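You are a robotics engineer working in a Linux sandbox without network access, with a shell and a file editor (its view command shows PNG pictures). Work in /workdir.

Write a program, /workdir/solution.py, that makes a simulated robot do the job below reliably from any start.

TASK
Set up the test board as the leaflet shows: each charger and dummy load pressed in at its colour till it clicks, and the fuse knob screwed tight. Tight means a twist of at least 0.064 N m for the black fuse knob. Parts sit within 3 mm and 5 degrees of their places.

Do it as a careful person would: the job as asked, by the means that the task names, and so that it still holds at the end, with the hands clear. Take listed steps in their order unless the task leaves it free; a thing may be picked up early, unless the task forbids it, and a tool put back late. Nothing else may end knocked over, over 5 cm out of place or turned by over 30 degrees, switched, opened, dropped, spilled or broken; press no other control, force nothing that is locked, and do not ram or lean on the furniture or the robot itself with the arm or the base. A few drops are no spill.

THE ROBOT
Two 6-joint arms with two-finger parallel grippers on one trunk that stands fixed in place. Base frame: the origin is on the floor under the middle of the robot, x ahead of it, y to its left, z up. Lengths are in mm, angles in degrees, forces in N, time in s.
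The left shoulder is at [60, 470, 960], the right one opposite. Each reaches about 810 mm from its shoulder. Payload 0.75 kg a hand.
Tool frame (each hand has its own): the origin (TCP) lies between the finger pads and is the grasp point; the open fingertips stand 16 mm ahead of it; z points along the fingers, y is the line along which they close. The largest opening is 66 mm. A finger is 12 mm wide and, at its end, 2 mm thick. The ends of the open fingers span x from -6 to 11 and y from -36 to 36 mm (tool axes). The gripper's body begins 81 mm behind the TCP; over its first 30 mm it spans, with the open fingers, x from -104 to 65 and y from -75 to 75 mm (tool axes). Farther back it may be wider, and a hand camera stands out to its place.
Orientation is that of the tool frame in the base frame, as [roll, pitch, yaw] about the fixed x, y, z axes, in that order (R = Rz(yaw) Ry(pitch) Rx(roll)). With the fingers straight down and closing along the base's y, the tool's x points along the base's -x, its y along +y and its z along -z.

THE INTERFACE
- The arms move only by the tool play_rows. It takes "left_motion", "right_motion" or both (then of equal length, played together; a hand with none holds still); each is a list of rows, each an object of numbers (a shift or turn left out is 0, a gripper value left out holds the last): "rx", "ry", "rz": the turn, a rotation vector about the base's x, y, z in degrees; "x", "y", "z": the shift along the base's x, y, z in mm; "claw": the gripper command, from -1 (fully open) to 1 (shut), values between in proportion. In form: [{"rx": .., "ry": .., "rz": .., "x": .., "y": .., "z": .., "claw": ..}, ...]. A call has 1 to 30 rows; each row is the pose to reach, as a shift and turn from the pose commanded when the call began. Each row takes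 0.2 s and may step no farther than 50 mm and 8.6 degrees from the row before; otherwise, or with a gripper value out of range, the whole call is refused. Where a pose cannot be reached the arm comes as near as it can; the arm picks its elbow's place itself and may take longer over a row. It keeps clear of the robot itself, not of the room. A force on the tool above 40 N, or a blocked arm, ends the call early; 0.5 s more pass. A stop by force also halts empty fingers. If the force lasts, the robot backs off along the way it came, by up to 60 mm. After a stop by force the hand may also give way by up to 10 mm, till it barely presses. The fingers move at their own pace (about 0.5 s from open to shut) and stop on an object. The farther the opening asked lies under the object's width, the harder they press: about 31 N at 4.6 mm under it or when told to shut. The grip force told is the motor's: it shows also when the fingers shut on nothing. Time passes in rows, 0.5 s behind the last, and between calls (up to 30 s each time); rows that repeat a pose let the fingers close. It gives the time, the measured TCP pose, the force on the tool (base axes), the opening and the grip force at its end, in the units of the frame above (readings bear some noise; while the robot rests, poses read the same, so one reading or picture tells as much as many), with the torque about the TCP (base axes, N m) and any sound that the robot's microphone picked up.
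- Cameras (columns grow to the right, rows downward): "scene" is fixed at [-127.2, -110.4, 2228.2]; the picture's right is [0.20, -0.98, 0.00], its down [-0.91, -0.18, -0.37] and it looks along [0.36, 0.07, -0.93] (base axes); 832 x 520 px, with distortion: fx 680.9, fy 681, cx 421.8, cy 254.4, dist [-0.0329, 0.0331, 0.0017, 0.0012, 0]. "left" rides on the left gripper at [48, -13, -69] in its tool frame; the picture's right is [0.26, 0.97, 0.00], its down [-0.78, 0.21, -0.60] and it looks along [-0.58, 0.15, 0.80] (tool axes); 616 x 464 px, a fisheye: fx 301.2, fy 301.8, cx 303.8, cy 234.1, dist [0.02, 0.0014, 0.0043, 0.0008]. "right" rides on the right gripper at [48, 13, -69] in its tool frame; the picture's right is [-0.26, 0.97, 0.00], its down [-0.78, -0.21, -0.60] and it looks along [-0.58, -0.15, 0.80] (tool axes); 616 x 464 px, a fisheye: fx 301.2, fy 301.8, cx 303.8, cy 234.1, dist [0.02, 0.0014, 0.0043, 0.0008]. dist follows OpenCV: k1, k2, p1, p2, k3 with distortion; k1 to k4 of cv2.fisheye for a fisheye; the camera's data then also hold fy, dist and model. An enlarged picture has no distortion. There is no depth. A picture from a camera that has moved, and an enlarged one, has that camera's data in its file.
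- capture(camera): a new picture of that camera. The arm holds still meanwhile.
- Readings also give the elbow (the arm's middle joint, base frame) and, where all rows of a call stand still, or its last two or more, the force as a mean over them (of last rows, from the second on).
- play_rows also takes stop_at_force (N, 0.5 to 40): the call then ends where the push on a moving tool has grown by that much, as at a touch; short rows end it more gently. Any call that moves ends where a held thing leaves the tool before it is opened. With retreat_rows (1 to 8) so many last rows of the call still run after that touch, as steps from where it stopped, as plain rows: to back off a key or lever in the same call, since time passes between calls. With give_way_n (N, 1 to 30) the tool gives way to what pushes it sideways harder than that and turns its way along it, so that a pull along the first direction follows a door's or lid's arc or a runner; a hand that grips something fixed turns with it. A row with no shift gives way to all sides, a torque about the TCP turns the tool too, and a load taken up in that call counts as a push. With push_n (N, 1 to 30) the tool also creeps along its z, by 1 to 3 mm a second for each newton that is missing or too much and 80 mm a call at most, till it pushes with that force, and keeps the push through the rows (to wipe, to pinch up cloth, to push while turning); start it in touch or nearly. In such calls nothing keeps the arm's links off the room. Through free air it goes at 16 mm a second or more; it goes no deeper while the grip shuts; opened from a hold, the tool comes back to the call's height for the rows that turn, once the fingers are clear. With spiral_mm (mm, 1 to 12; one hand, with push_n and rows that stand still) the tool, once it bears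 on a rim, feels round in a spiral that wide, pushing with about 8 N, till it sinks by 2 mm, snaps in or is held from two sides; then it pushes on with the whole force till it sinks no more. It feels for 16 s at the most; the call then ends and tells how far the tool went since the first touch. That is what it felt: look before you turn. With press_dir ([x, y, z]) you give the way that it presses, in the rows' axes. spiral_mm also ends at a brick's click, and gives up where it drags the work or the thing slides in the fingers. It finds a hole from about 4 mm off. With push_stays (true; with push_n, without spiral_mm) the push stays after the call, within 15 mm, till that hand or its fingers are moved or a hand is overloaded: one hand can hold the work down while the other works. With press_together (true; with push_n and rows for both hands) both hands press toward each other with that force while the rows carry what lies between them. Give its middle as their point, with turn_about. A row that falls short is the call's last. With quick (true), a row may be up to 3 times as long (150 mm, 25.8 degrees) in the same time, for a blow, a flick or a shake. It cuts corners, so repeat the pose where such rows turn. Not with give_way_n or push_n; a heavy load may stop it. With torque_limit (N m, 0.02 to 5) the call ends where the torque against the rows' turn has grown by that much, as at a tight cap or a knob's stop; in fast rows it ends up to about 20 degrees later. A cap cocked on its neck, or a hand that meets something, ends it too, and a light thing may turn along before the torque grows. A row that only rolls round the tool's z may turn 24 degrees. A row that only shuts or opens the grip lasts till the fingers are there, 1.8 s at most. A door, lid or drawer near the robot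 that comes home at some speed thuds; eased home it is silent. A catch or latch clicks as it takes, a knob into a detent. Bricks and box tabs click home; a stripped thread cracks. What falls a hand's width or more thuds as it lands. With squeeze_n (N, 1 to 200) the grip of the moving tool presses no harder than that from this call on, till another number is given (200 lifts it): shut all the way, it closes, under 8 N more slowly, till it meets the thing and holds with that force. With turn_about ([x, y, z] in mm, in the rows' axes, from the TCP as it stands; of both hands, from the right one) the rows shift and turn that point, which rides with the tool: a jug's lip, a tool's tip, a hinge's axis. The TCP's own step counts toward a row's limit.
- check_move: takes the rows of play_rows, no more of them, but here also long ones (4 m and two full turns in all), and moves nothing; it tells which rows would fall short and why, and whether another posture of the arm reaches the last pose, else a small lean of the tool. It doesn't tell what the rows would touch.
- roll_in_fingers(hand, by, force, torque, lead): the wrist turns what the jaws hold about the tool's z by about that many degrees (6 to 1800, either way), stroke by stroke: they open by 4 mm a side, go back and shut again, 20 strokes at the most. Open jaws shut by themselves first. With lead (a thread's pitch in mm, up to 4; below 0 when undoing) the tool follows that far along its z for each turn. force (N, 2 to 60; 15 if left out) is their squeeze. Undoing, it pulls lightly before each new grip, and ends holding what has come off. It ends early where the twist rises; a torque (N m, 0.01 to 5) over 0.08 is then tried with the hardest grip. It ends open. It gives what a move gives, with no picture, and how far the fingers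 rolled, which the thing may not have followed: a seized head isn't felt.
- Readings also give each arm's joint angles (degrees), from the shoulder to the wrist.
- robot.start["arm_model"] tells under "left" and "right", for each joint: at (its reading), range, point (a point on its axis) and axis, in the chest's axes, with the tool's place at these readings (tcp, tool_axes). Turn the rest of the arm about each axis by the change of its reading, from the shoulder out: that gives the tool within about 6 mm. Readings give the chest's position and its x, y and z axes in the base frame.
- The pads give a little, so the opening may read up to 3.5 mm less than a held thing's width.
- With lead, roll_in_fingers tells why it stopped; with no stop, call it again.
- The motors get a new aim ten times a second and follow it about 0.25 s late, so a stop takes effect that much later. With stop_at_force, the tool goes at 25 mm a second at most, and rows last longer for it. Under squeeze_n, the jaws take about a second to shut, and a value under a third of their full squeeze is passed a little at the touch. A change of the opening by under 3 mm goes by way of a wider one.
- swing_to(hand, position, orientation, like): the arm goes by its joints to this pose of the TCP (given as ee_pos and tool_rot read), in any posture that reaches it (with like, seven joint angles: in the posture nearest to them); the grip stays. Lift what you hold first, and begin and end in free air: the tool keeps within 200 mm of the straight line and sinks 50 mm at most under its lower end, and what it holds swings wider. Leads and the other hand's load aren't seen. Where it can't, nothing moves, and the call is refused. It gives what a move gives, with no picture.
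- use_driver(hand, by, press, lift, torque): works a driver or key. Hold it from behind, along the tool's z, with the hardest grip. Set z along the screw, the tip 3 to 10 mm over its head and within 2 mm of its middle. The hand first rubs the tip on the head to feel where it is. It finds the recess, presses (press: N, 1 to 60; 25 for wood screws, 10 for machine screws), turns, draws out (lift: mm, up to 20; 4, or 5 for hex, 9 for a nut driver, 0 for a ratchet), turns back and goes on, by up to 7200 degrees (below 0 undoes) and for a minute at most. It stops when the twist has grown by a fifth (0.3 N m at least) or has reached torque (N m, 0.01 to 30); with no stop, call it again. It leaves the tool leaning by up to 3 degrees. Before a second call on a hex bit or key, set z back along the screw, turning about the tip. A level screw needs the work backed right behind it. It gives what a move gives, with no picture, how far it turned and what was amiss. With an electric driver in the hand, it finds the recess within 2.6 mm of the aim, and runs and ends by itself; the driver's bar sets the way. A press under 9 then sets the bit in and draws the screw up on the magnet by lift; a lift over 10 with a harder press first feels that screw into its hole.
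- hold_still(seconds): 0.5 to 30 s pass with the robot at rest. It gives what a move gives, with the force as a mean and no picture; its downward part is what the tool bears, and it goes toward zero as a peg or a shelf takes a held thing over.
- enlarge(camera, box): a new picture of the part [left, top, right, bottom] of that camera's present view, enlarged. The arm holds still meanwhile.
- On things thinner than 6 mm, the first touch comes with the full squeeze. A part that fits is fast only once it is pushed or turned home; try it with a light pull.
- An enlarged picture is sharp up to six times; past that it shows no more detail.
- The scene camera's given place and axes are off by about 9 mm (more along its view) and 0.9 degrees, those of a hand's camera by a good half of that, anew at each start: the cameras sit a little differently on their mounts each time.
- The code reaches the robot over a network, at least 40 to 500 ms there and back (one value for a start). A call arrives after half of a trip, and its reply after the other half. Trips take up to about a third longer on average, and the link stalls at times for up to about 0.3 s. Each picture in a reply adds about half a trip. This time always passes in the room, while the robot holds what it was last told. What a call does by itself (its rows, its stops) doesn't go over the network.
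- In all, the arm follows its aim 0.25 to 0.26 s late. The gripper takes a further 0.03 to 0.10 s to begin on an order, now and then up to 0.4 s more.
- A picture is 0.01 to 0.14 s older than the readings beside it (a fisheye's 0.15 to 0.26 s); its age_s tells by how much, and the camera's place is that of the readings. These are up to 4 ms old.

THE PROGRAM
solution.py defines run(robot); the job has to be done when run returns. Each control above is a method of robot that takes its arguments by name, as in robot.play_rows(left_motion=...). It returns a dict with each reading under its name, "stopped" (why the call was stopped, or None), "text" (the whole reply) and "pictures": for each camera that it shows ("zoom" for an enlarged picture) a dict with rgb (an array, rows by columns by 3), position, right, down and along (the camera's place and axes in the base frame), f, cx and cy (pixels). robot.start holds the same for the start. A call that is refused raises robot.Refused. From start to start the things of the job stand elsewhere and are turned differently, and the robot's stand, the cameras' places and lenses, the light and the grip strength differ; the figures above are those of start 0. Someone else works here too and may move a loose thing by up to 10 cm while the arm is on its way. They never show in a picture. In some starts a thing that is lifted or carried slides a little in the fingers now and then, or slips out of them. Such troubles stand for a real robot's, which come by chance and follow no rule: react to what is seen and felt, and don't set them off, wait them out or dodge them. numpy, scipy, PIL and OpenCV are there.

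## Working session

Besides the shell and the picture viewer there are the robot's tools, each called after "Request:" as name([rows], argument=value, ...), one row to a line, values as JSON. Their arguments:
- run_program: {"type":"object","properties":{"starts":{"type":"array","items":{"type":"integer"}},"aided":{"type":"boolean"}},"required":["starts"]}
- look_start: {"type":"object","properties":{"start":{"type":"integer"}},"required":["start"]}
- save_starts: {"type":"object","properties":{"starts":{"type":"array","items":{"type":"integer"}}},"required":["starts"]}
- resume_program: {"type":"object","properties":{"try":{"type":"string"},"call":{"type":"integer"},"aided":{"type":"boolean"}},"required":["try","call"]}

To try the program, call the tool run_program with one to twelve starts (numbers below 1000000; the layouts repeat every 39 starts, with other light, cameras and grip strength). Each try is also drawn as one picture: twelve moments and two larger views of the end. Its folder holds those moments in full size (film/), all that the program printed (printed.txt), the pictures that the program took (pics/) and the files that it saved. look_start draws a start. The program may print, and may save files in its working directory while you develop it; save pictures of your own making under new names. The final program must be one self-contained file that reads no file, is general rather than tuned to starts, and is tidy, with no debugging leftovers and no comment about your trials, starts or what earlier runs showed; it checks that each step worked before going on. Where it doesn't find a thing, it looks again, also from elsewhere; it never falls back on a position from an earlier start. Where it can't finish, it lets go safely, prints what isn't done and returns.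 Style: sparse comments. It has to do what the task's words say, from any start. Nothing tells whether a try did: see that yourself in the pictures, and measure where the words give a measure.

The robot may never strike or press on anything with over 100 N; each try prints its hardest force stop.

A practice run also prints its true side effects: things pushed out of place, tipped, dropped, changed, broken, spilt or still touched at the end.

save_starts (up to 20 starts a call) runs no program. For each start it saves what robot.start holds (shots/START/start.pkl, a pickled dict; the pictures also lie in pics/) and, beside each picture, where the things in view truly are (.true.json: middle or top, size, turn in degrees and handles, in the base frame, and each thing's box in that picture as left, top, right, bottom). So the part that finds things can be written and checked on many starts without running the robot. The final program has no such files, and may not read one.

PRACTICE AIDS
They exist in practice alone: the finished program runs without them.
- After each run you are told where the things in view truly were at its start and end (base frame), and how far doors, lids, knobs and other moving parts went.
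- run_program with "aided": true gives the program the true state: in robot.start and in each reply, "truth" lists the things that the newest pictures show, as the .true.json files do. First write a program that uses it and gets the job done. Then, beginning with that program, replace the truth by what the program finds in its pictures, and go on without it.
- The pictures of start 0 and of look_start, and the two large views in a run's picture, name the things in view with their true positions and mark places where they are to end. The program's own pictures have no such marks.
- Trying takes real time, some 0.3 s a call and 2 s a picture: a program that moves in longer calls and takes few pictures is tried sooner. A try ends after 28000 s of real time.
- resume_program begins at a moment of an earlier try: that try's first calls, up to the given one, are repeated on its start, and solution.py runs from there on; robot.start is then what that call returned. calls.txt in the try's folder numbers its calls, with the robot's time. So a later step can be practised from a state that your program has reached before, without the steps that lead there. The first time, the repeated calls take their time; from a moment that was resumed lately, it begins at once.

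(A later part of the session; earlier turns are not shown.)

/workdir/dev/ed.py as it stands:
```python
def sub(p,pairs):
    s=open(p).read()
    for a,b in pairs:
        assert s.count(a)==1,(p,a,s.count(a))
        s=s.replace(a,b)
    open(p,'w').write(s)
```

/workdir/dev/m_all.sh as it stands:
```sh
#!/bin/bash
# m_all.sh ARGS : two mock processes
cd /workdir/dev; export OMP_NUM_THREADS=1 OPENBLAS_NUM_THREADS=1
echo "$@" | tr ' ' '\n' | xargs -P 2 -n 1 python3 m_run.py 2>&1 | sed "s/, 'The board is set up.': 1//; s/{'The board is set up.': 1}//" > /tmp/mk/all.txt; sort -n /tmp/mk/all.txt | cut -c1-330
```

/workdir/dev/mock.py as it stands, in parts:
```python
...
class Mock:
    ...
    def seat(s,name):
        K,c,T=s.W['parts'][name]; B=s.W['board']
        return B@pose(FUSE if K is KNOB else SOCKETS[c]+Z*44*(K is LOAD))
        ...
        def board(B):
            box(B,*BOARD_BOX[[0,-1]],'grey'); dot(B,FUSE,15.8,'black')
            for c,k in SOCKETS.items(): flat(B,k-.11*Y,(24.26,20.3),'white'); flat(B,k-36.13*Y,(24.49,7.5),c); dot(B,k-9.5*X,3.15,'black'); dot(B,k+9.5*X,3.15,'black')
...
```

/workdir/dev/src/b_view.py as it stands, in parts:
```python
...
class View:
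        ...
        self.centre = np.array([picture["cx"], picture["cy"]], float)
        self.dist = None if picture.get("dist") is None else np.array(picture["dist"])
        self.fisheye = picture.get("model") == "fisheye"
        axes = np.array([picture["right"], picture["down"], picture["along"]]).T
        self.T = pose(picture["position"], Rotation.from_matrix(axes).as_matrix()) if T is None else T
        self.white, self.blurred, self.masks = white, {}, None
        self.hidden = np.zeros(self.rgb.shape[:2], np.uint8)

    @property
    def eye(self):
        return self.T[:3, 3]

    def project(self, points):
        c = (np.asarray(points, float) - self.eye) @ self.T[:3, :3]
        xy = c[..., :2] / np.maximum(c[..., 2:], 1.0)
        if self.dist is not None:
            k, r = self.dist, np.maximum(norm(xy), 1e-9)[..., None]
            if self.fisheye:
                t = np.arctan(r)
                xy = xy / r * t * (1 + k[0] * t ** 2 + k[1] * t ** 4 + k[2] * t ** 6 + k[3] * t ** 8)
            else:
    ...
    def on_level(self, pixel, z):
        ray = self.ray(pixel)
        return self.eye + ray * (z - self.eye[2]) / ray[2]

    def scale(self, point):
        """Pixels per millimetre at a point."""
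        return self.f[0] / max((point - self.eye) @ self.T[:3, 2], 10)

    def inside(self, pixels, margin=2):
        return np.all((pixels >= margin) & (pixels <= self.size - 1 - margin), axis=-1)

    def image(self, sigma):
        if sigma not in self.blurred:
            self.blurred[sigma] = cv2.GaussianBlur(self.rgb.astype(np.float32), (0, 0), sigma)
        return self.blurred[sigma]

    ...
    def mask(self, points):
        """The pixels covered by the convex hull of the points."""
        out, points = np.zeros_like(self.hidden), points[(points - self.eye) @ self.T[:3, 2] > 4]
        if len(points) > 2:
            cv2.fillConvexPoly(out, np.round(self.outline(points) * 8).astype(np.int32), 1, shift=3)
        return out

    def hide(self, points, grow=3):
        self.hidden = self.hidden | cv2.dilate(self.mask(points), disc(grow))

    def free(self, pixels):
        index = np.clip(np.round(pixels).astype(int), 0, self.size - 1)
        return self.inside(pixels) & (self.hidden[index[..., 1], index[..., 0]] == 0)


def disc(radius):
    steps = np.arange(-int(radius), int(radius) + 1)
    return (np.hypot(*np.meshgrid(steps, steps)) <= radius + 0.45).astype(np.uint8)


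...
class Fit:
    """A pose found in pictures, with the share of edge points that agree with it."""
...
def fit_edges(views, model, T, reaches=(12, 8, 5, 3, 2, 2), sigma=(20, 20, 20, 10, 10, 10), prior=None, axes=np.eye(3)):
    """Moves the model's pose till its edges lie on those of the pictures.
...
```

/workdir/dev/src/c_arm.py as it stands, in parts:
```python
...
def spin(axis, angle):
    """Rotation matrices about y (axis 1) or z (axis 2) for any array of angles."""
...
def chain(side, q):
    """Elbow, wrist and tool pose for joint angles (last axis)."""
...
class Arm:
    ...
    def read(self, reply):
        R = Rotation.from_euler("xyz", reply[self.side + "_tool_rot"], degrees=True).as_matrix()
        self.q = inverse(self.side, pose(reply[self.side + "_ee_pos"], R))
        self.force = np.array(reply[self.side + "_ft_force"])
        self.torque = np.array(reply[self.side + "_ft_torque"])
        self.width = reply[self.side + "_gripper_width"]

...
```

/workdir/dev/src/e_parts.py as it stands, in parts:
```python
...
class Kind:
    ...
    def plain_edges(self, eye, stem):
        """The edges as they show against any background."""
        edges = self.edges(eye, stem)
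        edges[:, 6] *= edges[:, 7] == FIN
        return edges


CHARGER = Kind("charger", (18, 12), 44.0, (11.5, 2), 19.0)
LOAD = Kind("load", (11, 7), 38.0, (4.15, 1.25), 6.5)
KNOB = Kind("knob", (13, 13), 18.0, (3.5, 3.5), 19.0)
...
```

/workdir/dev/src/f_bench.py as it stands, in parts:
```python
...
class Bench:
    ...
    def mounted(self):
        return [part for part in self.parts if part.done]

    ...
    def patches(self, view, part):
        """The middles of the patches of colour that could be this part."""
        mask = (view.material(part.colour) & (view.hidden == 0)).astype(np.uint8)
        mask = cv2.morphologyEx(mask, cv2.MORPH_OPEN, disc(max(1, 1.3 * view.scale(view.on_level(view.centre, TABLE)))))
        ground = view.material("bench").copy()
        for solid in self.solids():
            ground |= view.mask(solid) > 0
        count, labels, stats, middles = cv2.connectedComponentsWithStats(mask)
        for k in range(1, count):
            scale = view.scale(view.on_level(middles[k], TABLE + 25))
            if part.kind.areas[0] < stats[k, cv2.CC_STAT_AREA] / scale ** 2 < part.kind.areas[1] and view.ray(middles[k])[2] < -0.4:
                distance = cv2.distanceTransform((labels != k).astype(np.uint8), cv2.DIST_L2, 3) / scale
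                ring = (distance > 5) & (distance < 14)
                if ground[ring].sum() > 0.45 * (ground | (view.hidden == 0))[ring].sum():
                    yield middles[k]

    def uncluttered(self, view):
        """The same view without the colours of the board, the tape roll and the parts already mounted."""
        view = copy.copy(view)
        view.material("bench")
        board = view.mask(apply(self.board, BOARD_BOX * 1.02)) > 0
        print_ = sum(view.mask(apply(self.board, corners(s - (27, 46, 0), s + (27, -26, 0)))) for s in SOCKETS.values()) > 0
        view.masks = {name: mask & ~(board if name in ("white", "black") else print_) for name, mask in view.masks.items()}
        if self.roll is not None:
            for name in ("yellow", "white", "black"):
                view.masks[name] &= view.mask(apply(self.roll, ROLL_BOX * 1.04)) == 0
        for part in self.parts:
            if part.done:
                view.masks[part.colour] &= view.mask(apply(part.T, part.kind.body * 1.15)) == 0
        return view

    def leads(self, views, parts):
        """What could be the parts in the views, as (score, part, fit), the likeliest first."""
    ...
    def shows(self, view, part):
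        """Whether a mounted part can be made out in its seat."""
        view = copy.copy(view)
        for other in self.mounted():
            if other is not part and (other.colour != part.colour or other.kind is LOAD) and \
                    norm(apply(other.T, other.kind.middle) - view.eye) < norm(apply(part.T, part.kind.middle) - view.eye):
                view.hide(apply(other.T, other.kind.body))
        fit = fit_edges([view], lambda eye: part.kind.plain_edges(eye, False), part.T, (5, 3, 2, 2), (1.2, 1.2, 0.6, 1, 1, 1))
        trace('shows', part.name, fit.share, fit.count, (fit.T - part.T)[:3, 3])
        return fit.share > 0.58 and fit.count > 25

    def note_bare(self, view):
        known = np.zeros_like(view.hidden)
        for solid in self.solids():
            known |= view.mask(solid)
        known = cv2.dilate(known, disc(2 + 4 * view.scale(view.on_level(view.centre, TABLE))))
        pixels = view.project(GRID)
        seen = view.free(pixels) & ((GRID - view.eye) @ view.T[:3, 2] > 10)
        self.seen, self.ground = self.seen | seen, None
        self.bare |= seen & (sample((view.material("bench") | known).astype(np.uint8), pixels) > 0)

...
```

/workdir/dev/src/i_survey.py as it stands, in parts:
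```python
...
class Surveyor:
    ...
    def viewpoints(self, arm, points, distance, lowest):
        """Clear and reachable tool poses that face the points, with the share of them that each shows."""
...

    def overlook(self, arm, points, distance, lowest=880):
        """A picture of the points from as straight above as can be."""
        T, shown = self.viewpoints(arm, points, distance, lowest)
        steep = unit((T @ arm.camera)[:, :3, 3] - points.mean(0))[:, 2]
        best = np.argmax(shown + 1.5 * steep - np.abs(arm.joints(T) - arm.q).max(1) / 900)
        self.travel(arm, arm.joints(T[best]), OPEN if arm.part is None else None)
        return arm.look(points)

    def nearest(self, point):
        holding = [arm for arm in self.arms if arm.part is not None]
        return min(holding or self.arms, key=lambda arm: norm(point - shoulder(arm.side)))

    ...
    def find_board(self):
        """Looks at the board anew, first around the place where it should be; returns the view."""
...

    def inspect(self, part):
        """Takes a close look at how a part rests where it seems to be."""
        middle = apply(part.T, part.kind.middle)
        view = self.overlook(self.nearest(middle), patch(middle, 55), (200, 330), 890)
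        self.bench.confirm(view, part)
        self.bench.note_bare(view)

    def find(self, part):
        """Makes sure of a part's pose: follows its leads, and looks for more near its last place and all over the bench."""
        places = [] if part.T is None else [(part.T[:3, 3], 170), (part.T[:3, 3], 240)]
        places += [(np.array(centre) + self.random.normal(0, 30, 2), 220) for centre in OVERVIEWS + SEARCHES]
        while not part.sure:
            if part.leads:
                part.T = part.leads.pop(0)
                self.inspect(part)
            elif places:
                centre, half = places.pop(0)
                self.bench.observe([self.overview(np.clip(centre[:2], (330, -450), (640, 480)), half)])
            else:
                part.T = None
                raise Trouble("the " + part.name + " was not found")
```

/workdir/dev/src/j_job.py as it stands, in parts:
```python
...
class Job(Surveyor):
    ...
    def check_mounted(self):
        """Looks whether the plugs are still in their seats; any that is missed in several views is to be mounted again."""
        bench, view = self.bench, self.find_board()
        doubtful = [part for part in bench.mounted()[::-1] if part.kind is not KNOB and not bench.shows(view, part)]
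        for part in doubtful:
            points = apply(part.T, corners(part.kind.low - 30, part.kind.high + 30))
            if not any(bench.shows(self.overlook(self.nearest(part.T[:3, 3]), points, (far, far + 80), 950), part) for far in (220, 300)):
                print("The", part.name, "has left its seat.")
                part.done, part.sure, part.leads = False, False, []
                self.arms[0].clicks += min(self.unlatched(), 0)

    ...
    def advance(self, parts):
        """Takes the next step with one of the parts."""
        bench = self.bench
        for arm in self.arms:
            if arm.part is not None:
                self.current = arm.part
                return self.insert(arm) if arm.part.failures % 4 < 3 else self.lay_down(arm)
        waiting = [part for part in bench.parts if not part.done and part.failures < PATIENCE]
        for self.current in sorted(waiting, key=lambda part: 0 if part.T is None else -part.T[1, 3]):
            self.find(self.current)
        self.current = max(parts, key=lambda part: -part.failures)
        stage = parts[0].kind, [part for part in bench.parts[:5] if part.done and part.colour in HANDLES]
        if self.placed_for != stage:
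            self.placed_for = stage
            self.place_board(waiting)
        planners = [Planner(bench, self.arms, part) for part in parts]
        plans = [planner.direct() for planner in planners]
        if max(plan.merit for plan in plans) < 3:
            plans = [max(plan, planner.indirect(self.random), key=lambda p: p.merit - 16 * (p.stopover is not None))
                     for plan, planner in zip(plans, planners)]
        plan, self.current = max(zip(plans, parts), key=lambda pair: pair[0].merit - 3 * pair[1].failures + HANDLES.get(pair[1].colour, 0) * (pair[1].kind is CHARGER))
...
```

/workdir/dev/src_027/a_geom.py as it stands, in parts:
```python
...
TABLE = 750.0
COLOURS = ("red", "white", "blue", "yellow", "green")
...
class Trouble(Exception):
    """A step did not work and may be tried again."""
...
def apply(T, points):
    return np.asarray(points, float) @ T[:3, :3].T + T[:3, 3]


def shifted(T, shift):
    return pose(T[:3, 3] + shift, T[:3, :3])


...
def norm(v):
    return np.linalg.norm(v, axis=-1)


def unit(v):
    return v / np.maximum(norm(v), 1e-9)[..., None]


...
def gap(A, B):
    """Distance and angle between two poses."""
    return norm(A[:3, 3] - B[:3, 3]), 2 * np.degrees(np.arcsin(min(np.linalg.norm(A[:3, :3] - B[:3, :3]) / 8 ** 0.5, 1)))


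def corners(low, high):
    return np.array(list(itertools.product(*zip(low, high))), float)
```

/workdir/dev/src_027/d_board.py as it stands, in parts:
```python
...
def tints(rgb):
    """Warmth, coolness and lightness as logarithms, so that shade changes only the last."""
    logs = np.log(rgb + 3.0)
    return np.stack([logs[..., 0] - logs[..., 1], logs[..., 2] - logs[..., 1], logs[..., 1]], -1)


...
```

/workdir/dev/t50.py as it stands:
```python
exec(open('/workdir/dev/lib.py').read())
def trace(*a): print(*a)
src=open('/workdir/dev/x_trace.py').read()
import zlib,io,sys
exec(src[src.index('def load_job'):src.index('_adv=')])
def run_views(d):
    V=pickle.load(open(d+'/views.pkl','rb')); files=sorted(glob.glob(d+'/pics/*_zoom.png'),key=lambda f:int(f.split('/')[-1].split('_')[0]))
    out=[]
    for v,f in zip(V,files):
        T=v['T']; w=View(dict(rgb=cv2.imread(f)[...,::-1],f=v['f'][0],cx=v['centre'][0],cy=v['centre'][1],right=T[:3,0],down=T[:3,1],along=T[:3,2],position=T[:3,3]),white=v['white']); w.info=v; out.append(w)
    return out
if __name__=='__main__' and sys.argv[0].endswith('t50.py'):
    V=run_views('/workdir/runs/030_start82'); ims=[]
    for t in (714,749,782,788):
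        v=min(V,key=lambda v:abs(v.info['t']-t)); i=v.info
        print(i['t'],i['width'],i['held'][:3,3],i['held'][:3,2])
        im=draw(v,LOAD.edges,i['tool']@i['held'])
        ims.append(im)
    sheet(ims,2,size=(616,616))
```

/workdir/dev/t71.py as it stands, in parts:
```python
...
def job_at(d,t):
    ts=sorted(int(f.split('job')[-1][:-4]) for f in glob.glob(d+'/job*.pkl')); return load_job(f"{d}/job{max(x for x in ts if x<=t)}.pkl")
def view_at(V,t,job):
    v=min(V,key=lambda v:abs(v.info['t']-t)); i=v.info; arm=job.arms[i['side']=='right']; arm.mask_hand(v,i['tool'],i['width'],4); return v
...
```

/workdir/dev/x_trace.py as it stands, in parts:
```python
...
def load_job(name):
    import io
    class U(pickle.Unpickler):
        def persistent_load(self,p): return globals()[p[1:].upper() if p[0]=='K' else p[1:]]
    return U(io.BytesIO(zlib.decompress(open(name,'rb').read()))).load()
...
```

View /workdir/v/a.png

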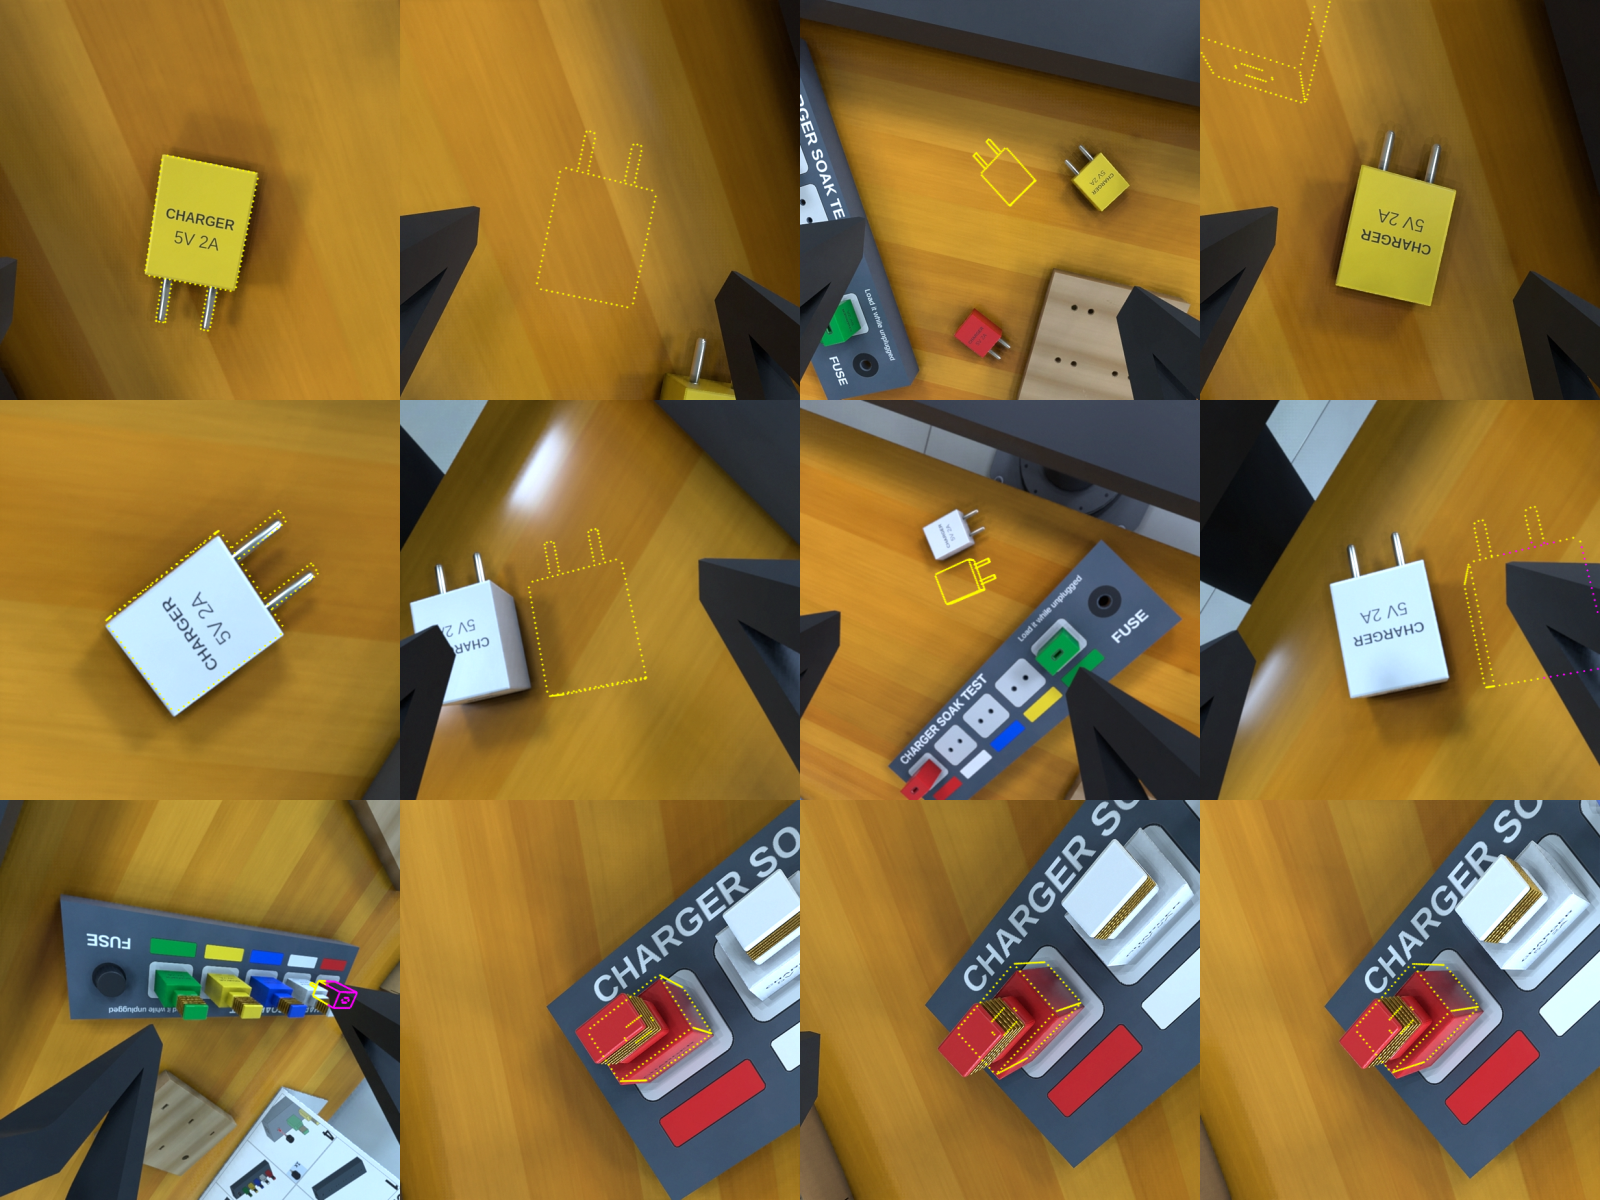

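```bash
cd /workdir/dev; cat > t73.py <<'E'
exec(open('/workdir/dev/t71.py').read().split("if sys.argv[0]")[0])
rows={}
for d in sorted(glob.glob('/workdir/runs/03[2356]_*')):
    V=run_views(d); ts=sorted(int(f.split('job')[-1][:-4]) for f in glob.glob(d+'/job*.pkl')); jobs=[load_job(f'{d}/job{t}.pkl') for t in ts]
    for w in V:
        t=w.info['t']; k=np.searchsorted(ts,t)
        if w.white is None or k>=len(ts) or k<1: continue
        job=jobs[k]; 
        for j in (1,6,10):
            part=job.bench.parts[j]
            if not part.sure or part.done or part.held: continue
            v=view_at([w],t,job); m=v.mask(apply(part.T,(part.kind.body-part.kind.middle)*.8+part.kind.middle))>0
            if m.sum()<200 or (v.hidden[m]>0).mean()>.1: continue
            T=(tints(v.image(1.0))-v.white)[m]; ok=(abs(T[:,0])<.3)&(abs(T[:,1])<.35)
            if ok.mean()<.5: continue
            rows.setdefault(part.name,[]).append((d[-8:],t,round(v.scale(part.T[:3,3]),1),round(ok.mean(),2),np.percentile(T[ok,2],[5,25,50,75,95,99]).round(2)))
for n,R in rows.items():
    print(n,len(R))
    for r in R: print('  ',*r)
E
python3 t73.py
```

```text
white load 8
   start112 351 1.7 0.5 [-1.36 -0.58 -0.06  0.13  0.16  0.17]
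   start121 668 0.8 0.6 [-0.6  -0.3   0.05  0.12  0.14  0.18]
   start121 734 3.5 0.56 [-0.43 -0.02  0.03  0.05  0.18  0.28]
   start143 218 0.6 0.56 [-0.59 -0.23 -0.05  0.18  0.2   0.22]
   start143 278 0.9 0.7 [-0.76 -0.34 -0.14  0.13  0.15  0.16]
   start143 310 0.8 0.63 [-0.74 -0.54 -0.24  0.1   0.12  0.13]
   start185 182 0.6 0.5 [-0.53 -0.23 -0.13  0.12  0.18  0.19]
   start185 279 0.9 0.57 [-0.69 -0.45 -0.34 -0.07 -0.04 -0.01]
black knob 27
   start112 351 1.4 0.97 [-1.72 -1.62 -1.51 -0.99 -0.6  -0.49]
   start112 525 3.8 1.0 [-1.95 -1.85 -1.42 -1.4  -1.37 -1.32]
   start112 609 4.9 1.0 [-1.95 -1.8  -1.56 -1.53 -1.5  -1.28]
   start112 680 3.0 1.0 [-1.98 -1.9  -1.8  -1.21 -1.08 -1.06]
   start121 134 4.3 1.0 [-1.56 -1.55 -1.54 -1.52 -1.49 -1.44]
   start121 347 1.2 0.98 [-1.53 -1.2  -0.23  0.2   0.23  0.24]
   start121 420 1.2 1.0 [-1.5  -1.11 -0.16 -0.11 -0.02  0.04]
   start121 668 0.6 0.8 [-1.74 -1.6  -1.53 -1.5  -1.39 -1.34]
   start143 140 4.3 1.0 [-1.53 -1.45 -1.43 -1.41 -1.32 -1.16]
   start143 163 1.2 0.96 [-1.6  -1.51 -1.33 -1.12 -0.99 -0.78]
   start143 218 0.6 0.8 [-1.56 -1.44 -1.35 -1.33 -1.25 -1.09]
   start143 278 0.8 0.8 [-1.76 -1.63 -1.43 -1.42 -1.36 -1.29]
   start143 310 0.7 0.75 [-1.77 -1.67 -1.49 -1.46 -1.4  -1.27]
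   start143 703 3.4 1.0 [-1.77 -1.62 -1.36 -1.32 -1.29 -1.08]
   start164 163 4.1 1.0 [-1.52 -1.5  -1.49 -1.48 -1.45 -1.27]
   start164 357 0.8 0.92 [-1.73 -1.67 -1.5  -1.48 -1.43 -1.39]
   start164 390 0.7 0.92 [-1.73 -1.66 -1.47 -1.45 -1.41 -1.37]
   start164 805 3.5 0.98 [-1.91 -1.87 -1.81 -1.46 -1.44 -1.35]
   start185 279 0.9 1.0 [-2.13 -1.94 -1.66 -1.62 -1.13 -0.98]
   start185 518 4.0 1.0 [-1.94 -1.77 -1.63 -1.61 -1.46 -1.2 ]
   start194 134 4.7 0.95 [-2.47 -1.64 -1.51 -1.46 -1.39 -1.31]
   start194 426 0.9 0.74 [-3.1  -1.86 -1.16 -0.58  0.    0.07]
   start194 528 2.0 0.7 [-3.39 -2.08 -1.81 -1.65 -1.54 -1.45]
   start194 562 2.4 0.81 [-2.86 -1.76 -1.51 -1.41 -1.3  -1.12]
   start194 632 2.1 0.81 [-3.11 -2.08 -1.69 -1.5  -1.32 -0.65]
   start194 666 2.0 0.71 [-3.05 -1.9  -1.55 -1.38 -1.32 -1.18]
   start194 702 2.9 0.75 [-3.44 -2.04 -1.8  -1.68 -1.48 -1.33]
white charger 10
   start121 118 4.0 1.0 [-0.32  0.06  0.07  0.08  0.08  0.09]
   start121 333 4.7 1.0 [-1.02 -0.99 -0.3  -0.02 -0.    0.01]
   start143 125 5.0 1.0 [-0.29  0.13  0.15  0.16  0.17  0.17]
   start164 138 3.9 1.0 [-0.2  -0.08 -0.02  0.03  0.11  0.15]
   start164 174 3.1 0.89 [-0.71 -0.58 -0.49  0.42  0.48  0.48]
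   start185 114 4.6 1.0 [-0.45 -0.01  0.02  0.04  0.06  0.07]
   start185 116 4.6 1.0 [-0.44 -0.07 -0.03 -0.01  0.    0.01]
   start194 117 3.6 1.0 [-0.42 -0.13 -0.11 -0.09 -0.08 -0.07]
   start194 120 3.8 1.0 [-0.45 -0.18 -0.16 -0.14 -0.12 -0.12]
   start194 213 0.8 1.0 [-1.05 -0.27  0.03  0.08  0.09  0.09]
```

```bash
cd /workdir/dev; cat > /tmp/p.py <<'E'
from ed import sub
sub('src/f_bench.py',[('''        """The same view without the colours of the board, the tape roll and the parts already mounted."""''',
'''        """The same view without the colours of the board, the tape roll and the parts already mounted, and without sheen on black."""'''),
('''                view.masks[part.colour] &= view.mask(apply(part.T, part.kind.body * 1.15)) == 0
''','''                view.masks[part.colour] &= view.mask(apply(part.T, part.kind.body * 1.15)) == 0
        black = (view.masks["black"] & (view.hidden == 0)).astype(np.uint8)
        view.masks["black"] = cv2.morphologyEx(black, cv2.MORPH_CLOSE, disc(min(6 * view.bench_scale, 30))) > 0
'''),
('1.3 * view.scale(view.on_level(view.centre, TABLE))','1.3 * view.bench_scale'),
('4 * view.scale(view.on_level(view.centre, TABLE))','4 * view.bench_scale'),
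])
sub('src/b_view.py',[('''    def inside(self''','''    @property
    def bench_scale(self):
        return self.scale(self.on_level(self.size / 2, TABLE))

    def inside(self''')])
E
PYTHONPATH=. python3 /tmp/p.py; grep -n "view.centre" src/*.py
cat > t74.py <<'E'
exec(open('/workdir/dev/t71.py').read().split("if sys.argv[0]")[0])
ims=[]
for d,t0,t1,spot in (('036_start164',1047,1500,(303,228,763)),('036_start194',765,1270,None)):
    d='/workdir/runs/'+d; V=run_views(d); job=job_at(d,t0); part=job.bench.parts[10]; spot=np.array(spot or apply(part.T,KNOB.middle))
    for w in V:
        if t0<=w.info['t']<=t1:
            v=view_at([w],w.info['t'],job)
            vis=v.free(v.project(spot+corners((-15,-15,-10),(15,15,10)))).all()
            L=job.bench.leads([v],[part])
            if vis or L: print(w.info['t'],w.info['side'],vis,'scale %.1f'%v.bench_scale,[(round(s,2),int(norm(apply(f.T,KNOB.middle)-spot))) for s,p,f in L])
E
python3 t74.py
```

```text
src/c_arm.py:285:        return (view.free(pixels) & np.all(np.abs(pixels - view.centre) < ZOOM_FIELD, -1)).mean(1)
src/i_survey.py:111:        views = [self.overview(centre) for centre in OVERVIEWS]
1058 left True scale 4.4 [(np.float64(1.69), 9)]
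1062 left True scale 1.3 [(np.float64(1.52), 9)]
1065 left True scale 0.7 [(np.float64(1.65), 10)]
1069 left True scale 0.8 [(np.float64(1.46), 9)]
1074 left True scale 3.7 [(np.float64(1.68), 9)]
1111 left True scale 0.9 [(np.float64(1.5), 8)]
1115 left True scale 3.6 [(np.float64(1.72), 9)]
1118 left True scale 0.9 [(np.float64(1.54), 9)]
1127 left True scale 0.9 [(np.float64(1.49), 9)]
1132 left True scale 3.8 [(np.float64(1.59), 9)]
1167 left False scale 0.8 [(np.float64(0.53), 8)]
1171 left True scale 0.8 [(np.float64(1.31), 9)]
1175 left True scale 3.7 [(np.float64(1.74), 10)]
1183 right False scale 0.9 [(np.float64(1.03), 7)]
1192 left True scale 3.7 [(np.float64(1.66), 9)]
1196 left True scale 0.9 [(np.float64(1.62), 8)]
1200 left True scale 3.9 [(np.float64(1.69), 9)]
1232 left False scale 1.0 [(np.float64(1.49), 8)]
1237 left True scale 3.9 [(np.float64(1.76), 9)]
1240 left True scale 0.8 [(np.float64(1.14), 9)]
1244 left True scale 1.0 [(np.float64(1.73), 10)]
1248 left True scale 3.5 [(np.float64(1.72), 9)]
1266 right False scale 1.0 [(np.float64(1.06), 6)]
1275 left True scale 4.7 [(np.float64(1.67), 9)]
1304 left True scale 0.8 [(np.float64(1.5), 9)]
1309 left True scale 4.5 [(np.float64(1.64), 9)]
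1313 left True scale 0.9 [(np.float64(1.65), 9)]
1316 left True scale 0.9 [(np.float64(1.63), 9)]
1320 left True scale 3.7 [(np.float64(1.57), 10)]
1357 left True scale 0.9 [(np.float64(1.49), 9)]
1361 left True scale 3.6 [(np.float64(1.55), 9)]
1369 left True scale 0.8 [(np.float64(1.65), 9)]
1374 left True scale 3.7 [(np.float64(1.75), 9)]
1409 left False scale 0.9 [(np.float64(0.8), 8)]
1413 left True scale 4.0 [(np.float64(1.64), 9)]
1416 left True scale 0.8 [(np.float64(1.4), 9)]
1420 left True scale 3.8 [(np.float64(1.72), 9)]
1437 left True scale 0.9 [(np.float64(1.64), 8)]
1441 left True scale 3.5 [(np.float64(1.68), 9)]
1473 left False scale 0.9 [(np.float64(0.91), 8)]
1476 left True scale 3.6 [(np.float64(1.77), 9)]
1480 left True scale 0.8 [(np.float64(1.68), 9)]
1484 left True scale 3.7 [(np.float64(1.56), 10)]
767 right True scale 3.6 [(np.float64(1.63), 7)]
770 right True scale 1.4 [(np.float64(1.45), 8)]
772 right True scale 1.0 [(np.float64(1.5), 7)]
781 left True scale 0.8 [(np.float64(1.17), 8)]
791 right True scale 4.0 [(np.float64(1.62), 7)]
812 right True scale 0.9 [(np.float64(1.44), 8)]
821 right True scale 1.2 [(np.float64(1.7), 8)]
829 left False scale 0.9 [(np.float64(0.85), 755)]
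843 left True scale 0.9 [(np.float64(1.21), 9)]
852 right True scale 4.1 [(np.float64(1.64), 7)]
860 left True scale 0.8 [(np.float64(1.26), 9)]
868 right True scale 3.6 [(np.float64(1.7), 7)]
883 right True scale 1.1 [(np.float64(0.97), 7)]
895 right True scale 1.0 [(np.float64(1.26), 7)]
899 right True scale 4.0 [(np.float64(1.63), 7)]
918 right True scale 0.9 [(np.float64(1.68), 8)]
926 left True scale 0.9 [(np.float64(1.24), 7), (np.float64(0.48), 301)]
935 right True scale 3.5 [(np.float64(1.64), 7)]
951 left True scale 1.1 [(np.float64(1.15), 10)]
964 right True scale 3.7 [(np.float64(1.67), 8)]
968 right True scale 1.1 [(np.float64(0.93), 9)]
971 right True scale 1.1 [(np.float64(0.92), 9)]
978 right True scale 1.1 [(np.float64(0.95), 10)]
994 left True scale 0.9 [(np.float64(1.26), 10)]
1003 right True scale 3.8 [(np.float64(1.57), 8)]
1018 left True scale 1.0 [(np.float64(1.29), 9)]
1027 right True scale 4.4 [(np.float64(1.6), 7)]
1037 right True scale 1.0 [(np.float64(1.63), 4)]
1054 left True scale 0.9 [(np.float64(1.29), 8)]
1064 right True scale 3.7 [(np.float64(1.7), 7)]
1071 left True scale 0.9 [(np.float64(1.32), 9)]
1080 right True scale 4.3 [(np.float64(1.66), 8)]
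1096 right True scale 0.8 [(np.float64(1.49), 7)]
1107 right True scale 1.3 [(np.float64(1.49), 8)]
1123 left True scale 0.9 [(np.float64(1.3), 9)]
1131 right True scale 3.7 [(np.float64(1.66), 7)]
1140 left True scale 0.8 [(np.float64(1.21), 5)]
1150 right True scale 3.7 [(np.float64(1.62), 7)]
1167 right True scale 0.9 [(np.float64(1.5), 7)]
1177 right True scale 1.1 [(np.float64(1.68), 8)]
1181 right True scale 4.5 [(np.float64(1.48), 8)]
1195 left True scale 0.9 [(np.float64(1.21), 9)]
1203 right True scale 4.5 [(np.float64(1.59), 7)]
1211 left False scale 0.9 [(np.float64(0.62), 5)]
1220 right True scale 4.0 [(np.float64(1.53), 8)]
1232 left True scale 0.9 [(np.float64(1.11), 9)]
1241 right True scale 4.0 [(np.float64(1.65), 7)]
1252 right True scale 1.2 [(np.float64(1.59), 8)]
1255 right True scale 4.5 [(np.float64(1.54), 8)]
1265 left True scale 4.8 [(np.float64(1.25), 18)]
```

```bash
cd /workdir/dev; cat > /tmp/p.py <<'E'
from ed import sub
sub('src/i_survey.py',[('''    def overlook(self, arm, points, distance, lowest=880):
        """A picture of the points from as straight above as can be."""
        T, shown = self.viewpoints(arm, points, distance, lowest)
        steep = unit((T @ arm.camera)[:, :3, 3] - points.mean(0))[:, 2]
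''','''    def overlook(self, arm, points, distance, lowest=880, slant=0):
        """A picture of the points from straight above, or at a slant from any side, which gets round glare."""
        T, shown = self.viewpoints(arm, points, distance, lowest)
        steep = unit((T @ arm.camera)[:, :3, 3] - points.mean(0)) @ (spin(2, self.random.uniform(0, 360)) @ unit(Z + X * slant))
'''),
('''    def inspect(self, part):''','''    def inspect(self, part, slant):'''),
('(200, 330), 890)','(200, 330), 890, slant)'),
('''        while not part.sure:
            if part.leads:
                part.T = part.leads.pop(0)
                self.inspect(part)
''','''        slants = itertools.cycle((0, 0.6, 0.6))
        while not part.sure:
            if part.leads:
                part.T = part.leads.pop(0)
                self.inspect(part, next(slants))
'''),
('''            else:
                part.T = None
                raise Trouble("the " + part.name + " was not found")''','''            elif self.seated(part):
                part.done = part.sure = part.sunk = True
            else:
                part.T = None
                raise Trouble("the " + part.name + " was not found")'''),
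('''    def find(self, part):''','''    def seated(self, part, view=None):
        """Whether the part shows in its seat, in the given view or in any of some closer ones."""
        part.T = self.bench.board @ part.seat
        points = apply(part.T, corners(part.kind.low - 30, part.kind.high + 30))
        closer = (self.overlook(self.nearest(part.T[:3, 3]), points, (220, 340), 950, slant) for slant in (0.6, 0.8, 0.6))
        return any(self.bench.shows(view, part) for view in itertools.chain([view] * (view is not None), closer))

    def find(self, part):'''),
])
sub('src/f_bench.py',[('''        fit = fit_edges([view], lambda eye: part.kind.plain_edges(eye, False), part.T, (5, 3, 2, 2), (1.2, 1.2, 0.6, 1, 1, 1))
''','''        fit = max((fit_edges([view], lambda eye: part.kind.plain_edges(eye, False), shifted(part.T, Z * rise), (5, 3, 2, 2),
                             (1.2, 1.2, 0.6, 1, 1, 1)) for rise in (0, 2, 4)), key=Fit.merit)
''')])
sub('src/j_job.py',[('''        """Looks whether the plugs are still in their seats; any that is missed in several views is to be mounted again."""
        bench, view = self.bench, self.find_board()
        doubtful = [part for part in bench.mounted()[::-1] if part.kind is not KNOB and not bench.shows(view, part)]
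        for part in doubtful:
            points = apply(part.T, corners(part.kind.low - 30, part.kind.high + 30))
            if not any(bench.shows(self.overlook(self.nearest(part.T[:3, 3]), points, (far, far + 80), 950), part) for far in (220, 300)):
                print("The", part.name, "has left its seat.")
''','''        """Looks whether the topmost plug of each colour is still in its seat; any that isn't is to be mounted again."""
        view = self.find_board()
        for colour in COLOURS:
            for part in [part for part in self.bench.mounted()[::-1] if part.colour == colour]:
                if self.seated(part, view):
                    break
                print("The", part.name, "has left its seat.")
'''),
('''            self.find(self.current)
''','''            self.find(self.current)
            if self.current.done:
                return
''')])
E
PYTHONPATH=. python3 /tmp/p.py
cat > t75.py <<'E'
exec(open('/workdir/dev/t71.py').read().split("if sys.argv[0]")[0])
# shows() on empty seats (must be False) and filled ones
log=[]
def trace(*a): log.append(a)
res={}
for d in sorted(glob.glob('/workdir/runs/03[356]_*')):
    V=run_views(d); ts=sorted(int(f.split('job')[-1][:-4]) for f in glob.glob(d+'/job*.pkl')); jobs=[load_job(f'{d}/job{t}.pkl') for t in ts]
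    for w in V:
        t=w.info['t']; k=np.searchsorted(ts,t)
        if w.white is None or k>=len(ts) or k<1: continue
        a,b=jobs[k-1].bench,jobs[k].bench
        if gap(a.board,b.board)[0]>1 or w.info['part'] or not .8<w.bench_scale<5: continue
        v=view_at([w],t,jobs[k])
        for j,part in enumerate(a.parts):
            if part.done!=b.parts[j].done: continue
            if part.kind is LOAD and not b.parts[j-5].done: continue
            if part.kind is CHARGER and b.parts[j+5].done: continue
            p=copy.copy(part); p.T=a.board@part.seat
            if part.done: p=part
            if not v.free(v.project(apply(p.T,p.kind.body))).all(): continue
            a.shows(v,p); res.setdefault((part.kind.name,part.done),[]).append((round(log[-1][2],2),log[-1][3],round(v.bench_scale,1)))
for k,R in sorted(res.items()):
    R=sorted(r for r in R if r[1]>25 or k[1]); print(k,len(R),[tuple(map(float,r)) for r in (R[:12] if k[1] else R[-12:])])
E
python3 t75.py
```

```text
('charger', False) 2 [(0.22, 37.0, 1.3), (0.23, 39.0, 1.3)]
('charger', True) 1 [(0.78, 130.0, 1.3)]
('knob', False) 36 [(0.45, 45.0, 0.9), (0.46, 46.0, 0.9), (0.47, 46.0, 0.8), (0.47, 46.0, 0.8), (0.47, 47.0, 1.0), (0.48, 47.0, 0.9), (0.48, 48.0, 0.9), (0.52, 51.0, 0.9), (0.53, 53.0, 0.9), (0.59, 49.0, 0.9), (0.62, 54.0, 0.9), (0.66, 59.0, 0.9)]
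('knob', True) 14 [(0.59, 58.0, 1.0), (0.63, 62.0, 0.9), (0.67, 66.0, 0.9), (0.67, 67.0, 0.9), (0.7, 69.0, 0.9), (0.72, 70.0, 0.8), (0.72, 71.0, 1.0), (0.73, 72.0, 0.9), (0.78, 78.0, 0.9), (0.8, 79.0, 0.9), (0.81, 81.0, 0.8), (0.81, 81.0, 0.9)]
('load', False) 2 [(0.34, 37.0, 1.3), (0.39, 47.0, 1.3)]
('load', True) 247 [(0.51, 67.0, 1.0), (0.55, 79.0, 0.9), (0.56, 81.0, 0.9), (0.56, 81.0, 1.0), (0.58, 70.0, 1.0), (0.6, 80.0, 1.1), (0.62, 67.0, 2.9), (0.62, 75.0, 0.9), (0.62, 75.0, 0.9), (0.62, 90.0, 0.9), (0.64, 92.0, 1.0), (0.65, 87.0, 0.9)]
```

```bash
cd /workdir/dev; sed -i "s/or w.info\['part'\] or not .8<w.bench_scale<5: continue/or not 1.1<w.scale(a.board[:3,3]+a.board[:3,:3]@np.zeros(3))<9: continue/; s/if part.done!=b.parts\[j\].done: continue/if part.done!=b.parts[j].done and part.name!=w.info['part']: continue/; s/round(v.bench_scale,1)/round(v.scale(p.T[:3,3]),1)/; s/if not v.free(v.project(apply(p.T,p.kind.body))).all(): continue/if v.free(v.project(apply(p.T,p.kind.body))).mean()<.6: continue/" t75.py
python3 - <<'E'
s=open('t75.py').read()
s=s.replace("        v=view_at([w],t,jobs[k])\n","        v=view_at([w],t,jobs[k])\n        if w.info['part']: v.hide(apply(w.info['tool']@w.info['held'],next(p for p in a.parts if p.name==w.info['part']).kind.hull),6)\n")
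open('t75.py','w').write(s)
E
python3 t75.py
```

```text
('charger', False) 8 [(0.22, 29.0, 4.2), (0.22, 37.0, 1.3), (0.23, 39.0, 1.3), (0.31, 45.0, 4.3), (0.33, 29.0, 3.2), (0.45, 38.0, 3.1), (0.46, 48.0, 3.2), (0.47, 32.0, 2.9)]
('charger', True) 28 [(0.39, 57.0, 4.1), (0.61, 102.0, 2.7), (0.66, 99.0, 3.7), (0.77, 129.0, 3.7), (0.78, 130.0, 1.4), (0.78, 131.0, 3.6), (0.78, 131.0, 3.6), (0.8, 121.0, 3.8), (0.81, 127.0, 1.1), (0.82, 137.0, 3.8), (0.84, 117.0, 3.8), (0.87, 102.0, 3.7)]
('knob', False) 17 [(0.37, 37.0, 1.0), (0.38, 26.0, 2.9), (0.42, 41.0, 1.3), (0.42, 42.0, 1.2), (0.43, 43.0, 1.0), (0.45, 45.0, 1.0), (0.45, 45.0, 1.0), (0.48, 48.0, 1.2), (0.52, 34.0, 2.8), (0.52, 51.0, 1.2), (0.53, 53.0, 1.0), (0.58, 44.0, 2.5)]
('load', False) 18 [(0.25, 31.0, 3.2), (0.25, 42.0, 3.1), (0.26, 31.0, 4.1), (0.26, 32.0, 4.1), (0.27, 39.0, 4.1), (0.28, 30.0, 5.0), (0.32, 46.0, 4.3), (0.32, 52.0, 3.1), (0.34, 37.0, 1.6), (0.34, 39.0, 4.3), (0.36, 50.0, 3.3), (0.39, 47.0, 1.3)]
('load', True) 118 [(0.51, 67.0, 1.4), (0.62, 67.0, 4.1), (0.65, 79.0, 4.8), (0.68, 69.0, 5.2), (0.68, 73.0, 4.4), (0.69, 74.0, 1.5), (0.69, 74.0, 4.5), (0.7, 65.0, 5.1), (0.7, 93.0, 1.2), (0.7, 99.0, 4.7), (0.71, 94.0, 4.5), (0.72, 57.0, 6.0)]
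```

```bash
cd /workdir/dev; cat > /tmp/p.py <<'E'
from ed import sub
sub('src/f_bench.py',[('return fit.share > 0.58 and fit.count > 25','return fit.share > (0.68 if part.kind is KNOB else 0.55) and fit.count > 45')])
E
PYTHONPATH=. python3 /tmp/p.py; ./build.sh x_trace.py; cat m_run.py; cat oracle.py | head -80; ./m_all.sh 0 25:d200:s100 2>&1 | tail -30
```

```text
2152 ../solution.py
exec(open('lib.py').read()); exec(open('mock.py').read())
import sys,traceback,os,io,contextlib
ORACLE='-r' not in sys.argv
if ORACLE: exec(open('oracle.py').read())
os.makedirs('/tmp/mk',exist_ok=True); os.chdir('/tmp/mk')
def haul(self,arm,handle,route):
    r=arm.robot; hold=inv(self.bench.board)@arm.tool; r.time+=len(route)*1.2; r.hold[arm.side]=None; n=len(r.hits)
    for p in route[1:]:
        self.bench.set_board(towed(self.bench.board,handle,p)); old=r.W['board']; new=towed(old,handle,apply(old,handle)+p-last if p is not None and 'last' in dir() else apply(old,handle)+p-route[0]); last=p
        new=turned(new,Z*r.rng.normal()*.25,apply(new,handle)); r.W['board']=new
        for P in self.bench.mounted(): r.W['parts'][P.name][2]=new@inv(old)@r.W['parts'][P.name][2]
        arm.follow([arm.joints(self.bench.board@hold)],learn=False); r.time-=1.2
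    r.quiet=0; arm.settle(self.bench.board@hold); r.hits[n:]=[h for h in r.hits[n:] if 'charger' not in h]; r.w[arm.side]=44
Job.haul=haul; Job.reseat=lambda s,a,b:None
src=open('/workdir/dev/x_trace.py').read(); R0,C0,A0,L0,K0=Arm.read,Job.recover,Job.advance,Arm.look,Arm.call
for a in [a for a in sys.argv[1:] if a[0]!='-']:
    s,*ev=a.split(':'); s=int(s); Arm.read,Job.recover,Job.advance,Arm.look,Arm.call=R0,C0,A0,L0,K0; os.makedirs(f'/tmp/mk/{s}',exist_ok=True); os.chdir(f'/tmp/mk/{s}'); os.system('rm -f *.pkl'); exec(src)
    r=Mock(s,events={int(e[1:]):dict(d='slip',s='slide')[e[0]] for e in ev}); t=time.time(); buf=io.StringIO()
    if ORACLE:
        MOCK[0]=r
        for k in SIDES: r.off[k]*=0; r.cam[k]=(r.cam[k][0],np.eye(4))
    try:
        with contextlib.redirect_stdout(buf): run(r)
    except Exception: traceback.print_exc(limit=-3)
    tr=open('trace.txt').read(); msgs=[l.replace('Trying again: ','').replace('the ','') for l in buf.getvalue().splitlines()]
    print(a,'OK ' if len(r.snapped)==10 and r.turn>735 else 'BAD',f"cpu {time.time()-t:.0f} t {r.time:.0f} pics {r.pics} tows {tr.count('found')} grips {tr.count('gripped')}",{h:r.hits.count(h) for h in set(r.hits)} or '',{m:msgs.count(m) for m in msgs} or '',flush=True)
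# perception replaced by the mock's truth plus noise
RNG=np.random.default_rng(0); MOCK=[None]
def noisy(T,p=.4,a=.3): return pose(T[:3,3]+RNG.normal(size=3)*p,rot(RNG.normal(size=3)*a)@T[:3,:3])
def mkfit(T,share=.95,n=300):
    f=Fit(T,np.arange(n)<share*n); f.sunk=T[2,2]>.99 and (abs(T[2,3]-776)<1.5 or abs(T[2,3]-795)<1.5); return f
def true_T(part): return MOCK[0].W['parts'][part.name][2]
def shown(view,part): return view.free(view.project(apply(true_T(part),part.kind.shell))).mean()
def _enlarge(s,camera,box):
    s.pics+=1; s.time+=.3; lens=s.start['pictures'][camera]; l,t,r,b=box; h=max(r-l,b-t)/2
    d=(np.array([l+r,t+b])/2-(lens['cx'],lens['cy']))/lens['f']; T=forward(camera,s.q[camera])@s.cam[camera][0]@pose(R=rot(np.degrees(np.r_[-d[1],d[0],0])))
    out=s.reply(); out['pictures']['zoom']=dict(rgb=np.zeros((616,616,3),np.uint8),f=308/np.tan(h/lens['f']),cx=307.5,cy=307.5,position=T[:3,3],right=T[:3,0],down=T[:3,1],along=T[:3,2]); return out
Mock.enlarge=_enlarge
def _leads(self,views,parts):
    out=[]
    for p in parts:
        for v in views:
            if shown(v,p)>.8:
                f=mkfit(true_T(p)); f.T=noisy(f.T); out.append((1.8,p,f))
    return out
Bench.leads=_leads
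def _refine(self,view,part):
    part.sure=shown(view,part)>.3
    if part.sure: part.sunk=mkfit(true_T(part)).sunk; part.T=noisy(true_T(part),.3)
Bench.refine=_refine
def _nb(self,view):
    self.seen[:]=True; self.ground=None; self.bare=MOCK[0].ground.copy()
    for sd in self.solids(): self.bare|=cv2.dilate(footprint(sd).astype(np.uint8),disc(2))>0
Bench.note_bare=_nb
def _fb(self,views): self.blocks=list(MOCK[0].W['blocks']); self.roll=MOCK[0].W['roll']
Bench.find_blocks=_fb; Bench.find_roll=_fb
def search_board(view,near=None,**o): return mkfit(noisy(MOCK[0].W['board'],.2,.03))
def fit_board(view,T,rough=False,**o): return mkfit(noisy(MOCK[0].W['board'],.1,.02))
def white_of(view,T): return np.zeros(3)
def calibrate(arms,sightings,place): return place
def fit_held(view,part,tool,held): return mkfit(noisy(true_T(part),.1,.1))
def fit_part(view,part,T,stem=True,**o): return mkfit(noisy(true_T(part),.1,.05),n=int(150*shown(view,part))+1)
def align(view,part,guesses,span,level=True): return [(.9*(gap(T,true_T(part))[0]<6),T) for T in guesses]
Bench.shows=lambda self,view,part: gap(true_T(part),part.T)[0]<6
0 OK  cpu 56 t 823 pics 63 tows 2 grips 17  
25:d200:s100 OK  cpu 42 t 669 pics 51 tows 0 grips 14  {'white charger did not find its hole': 1, 'arm was stopped: held thing has left hand': 1}
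```

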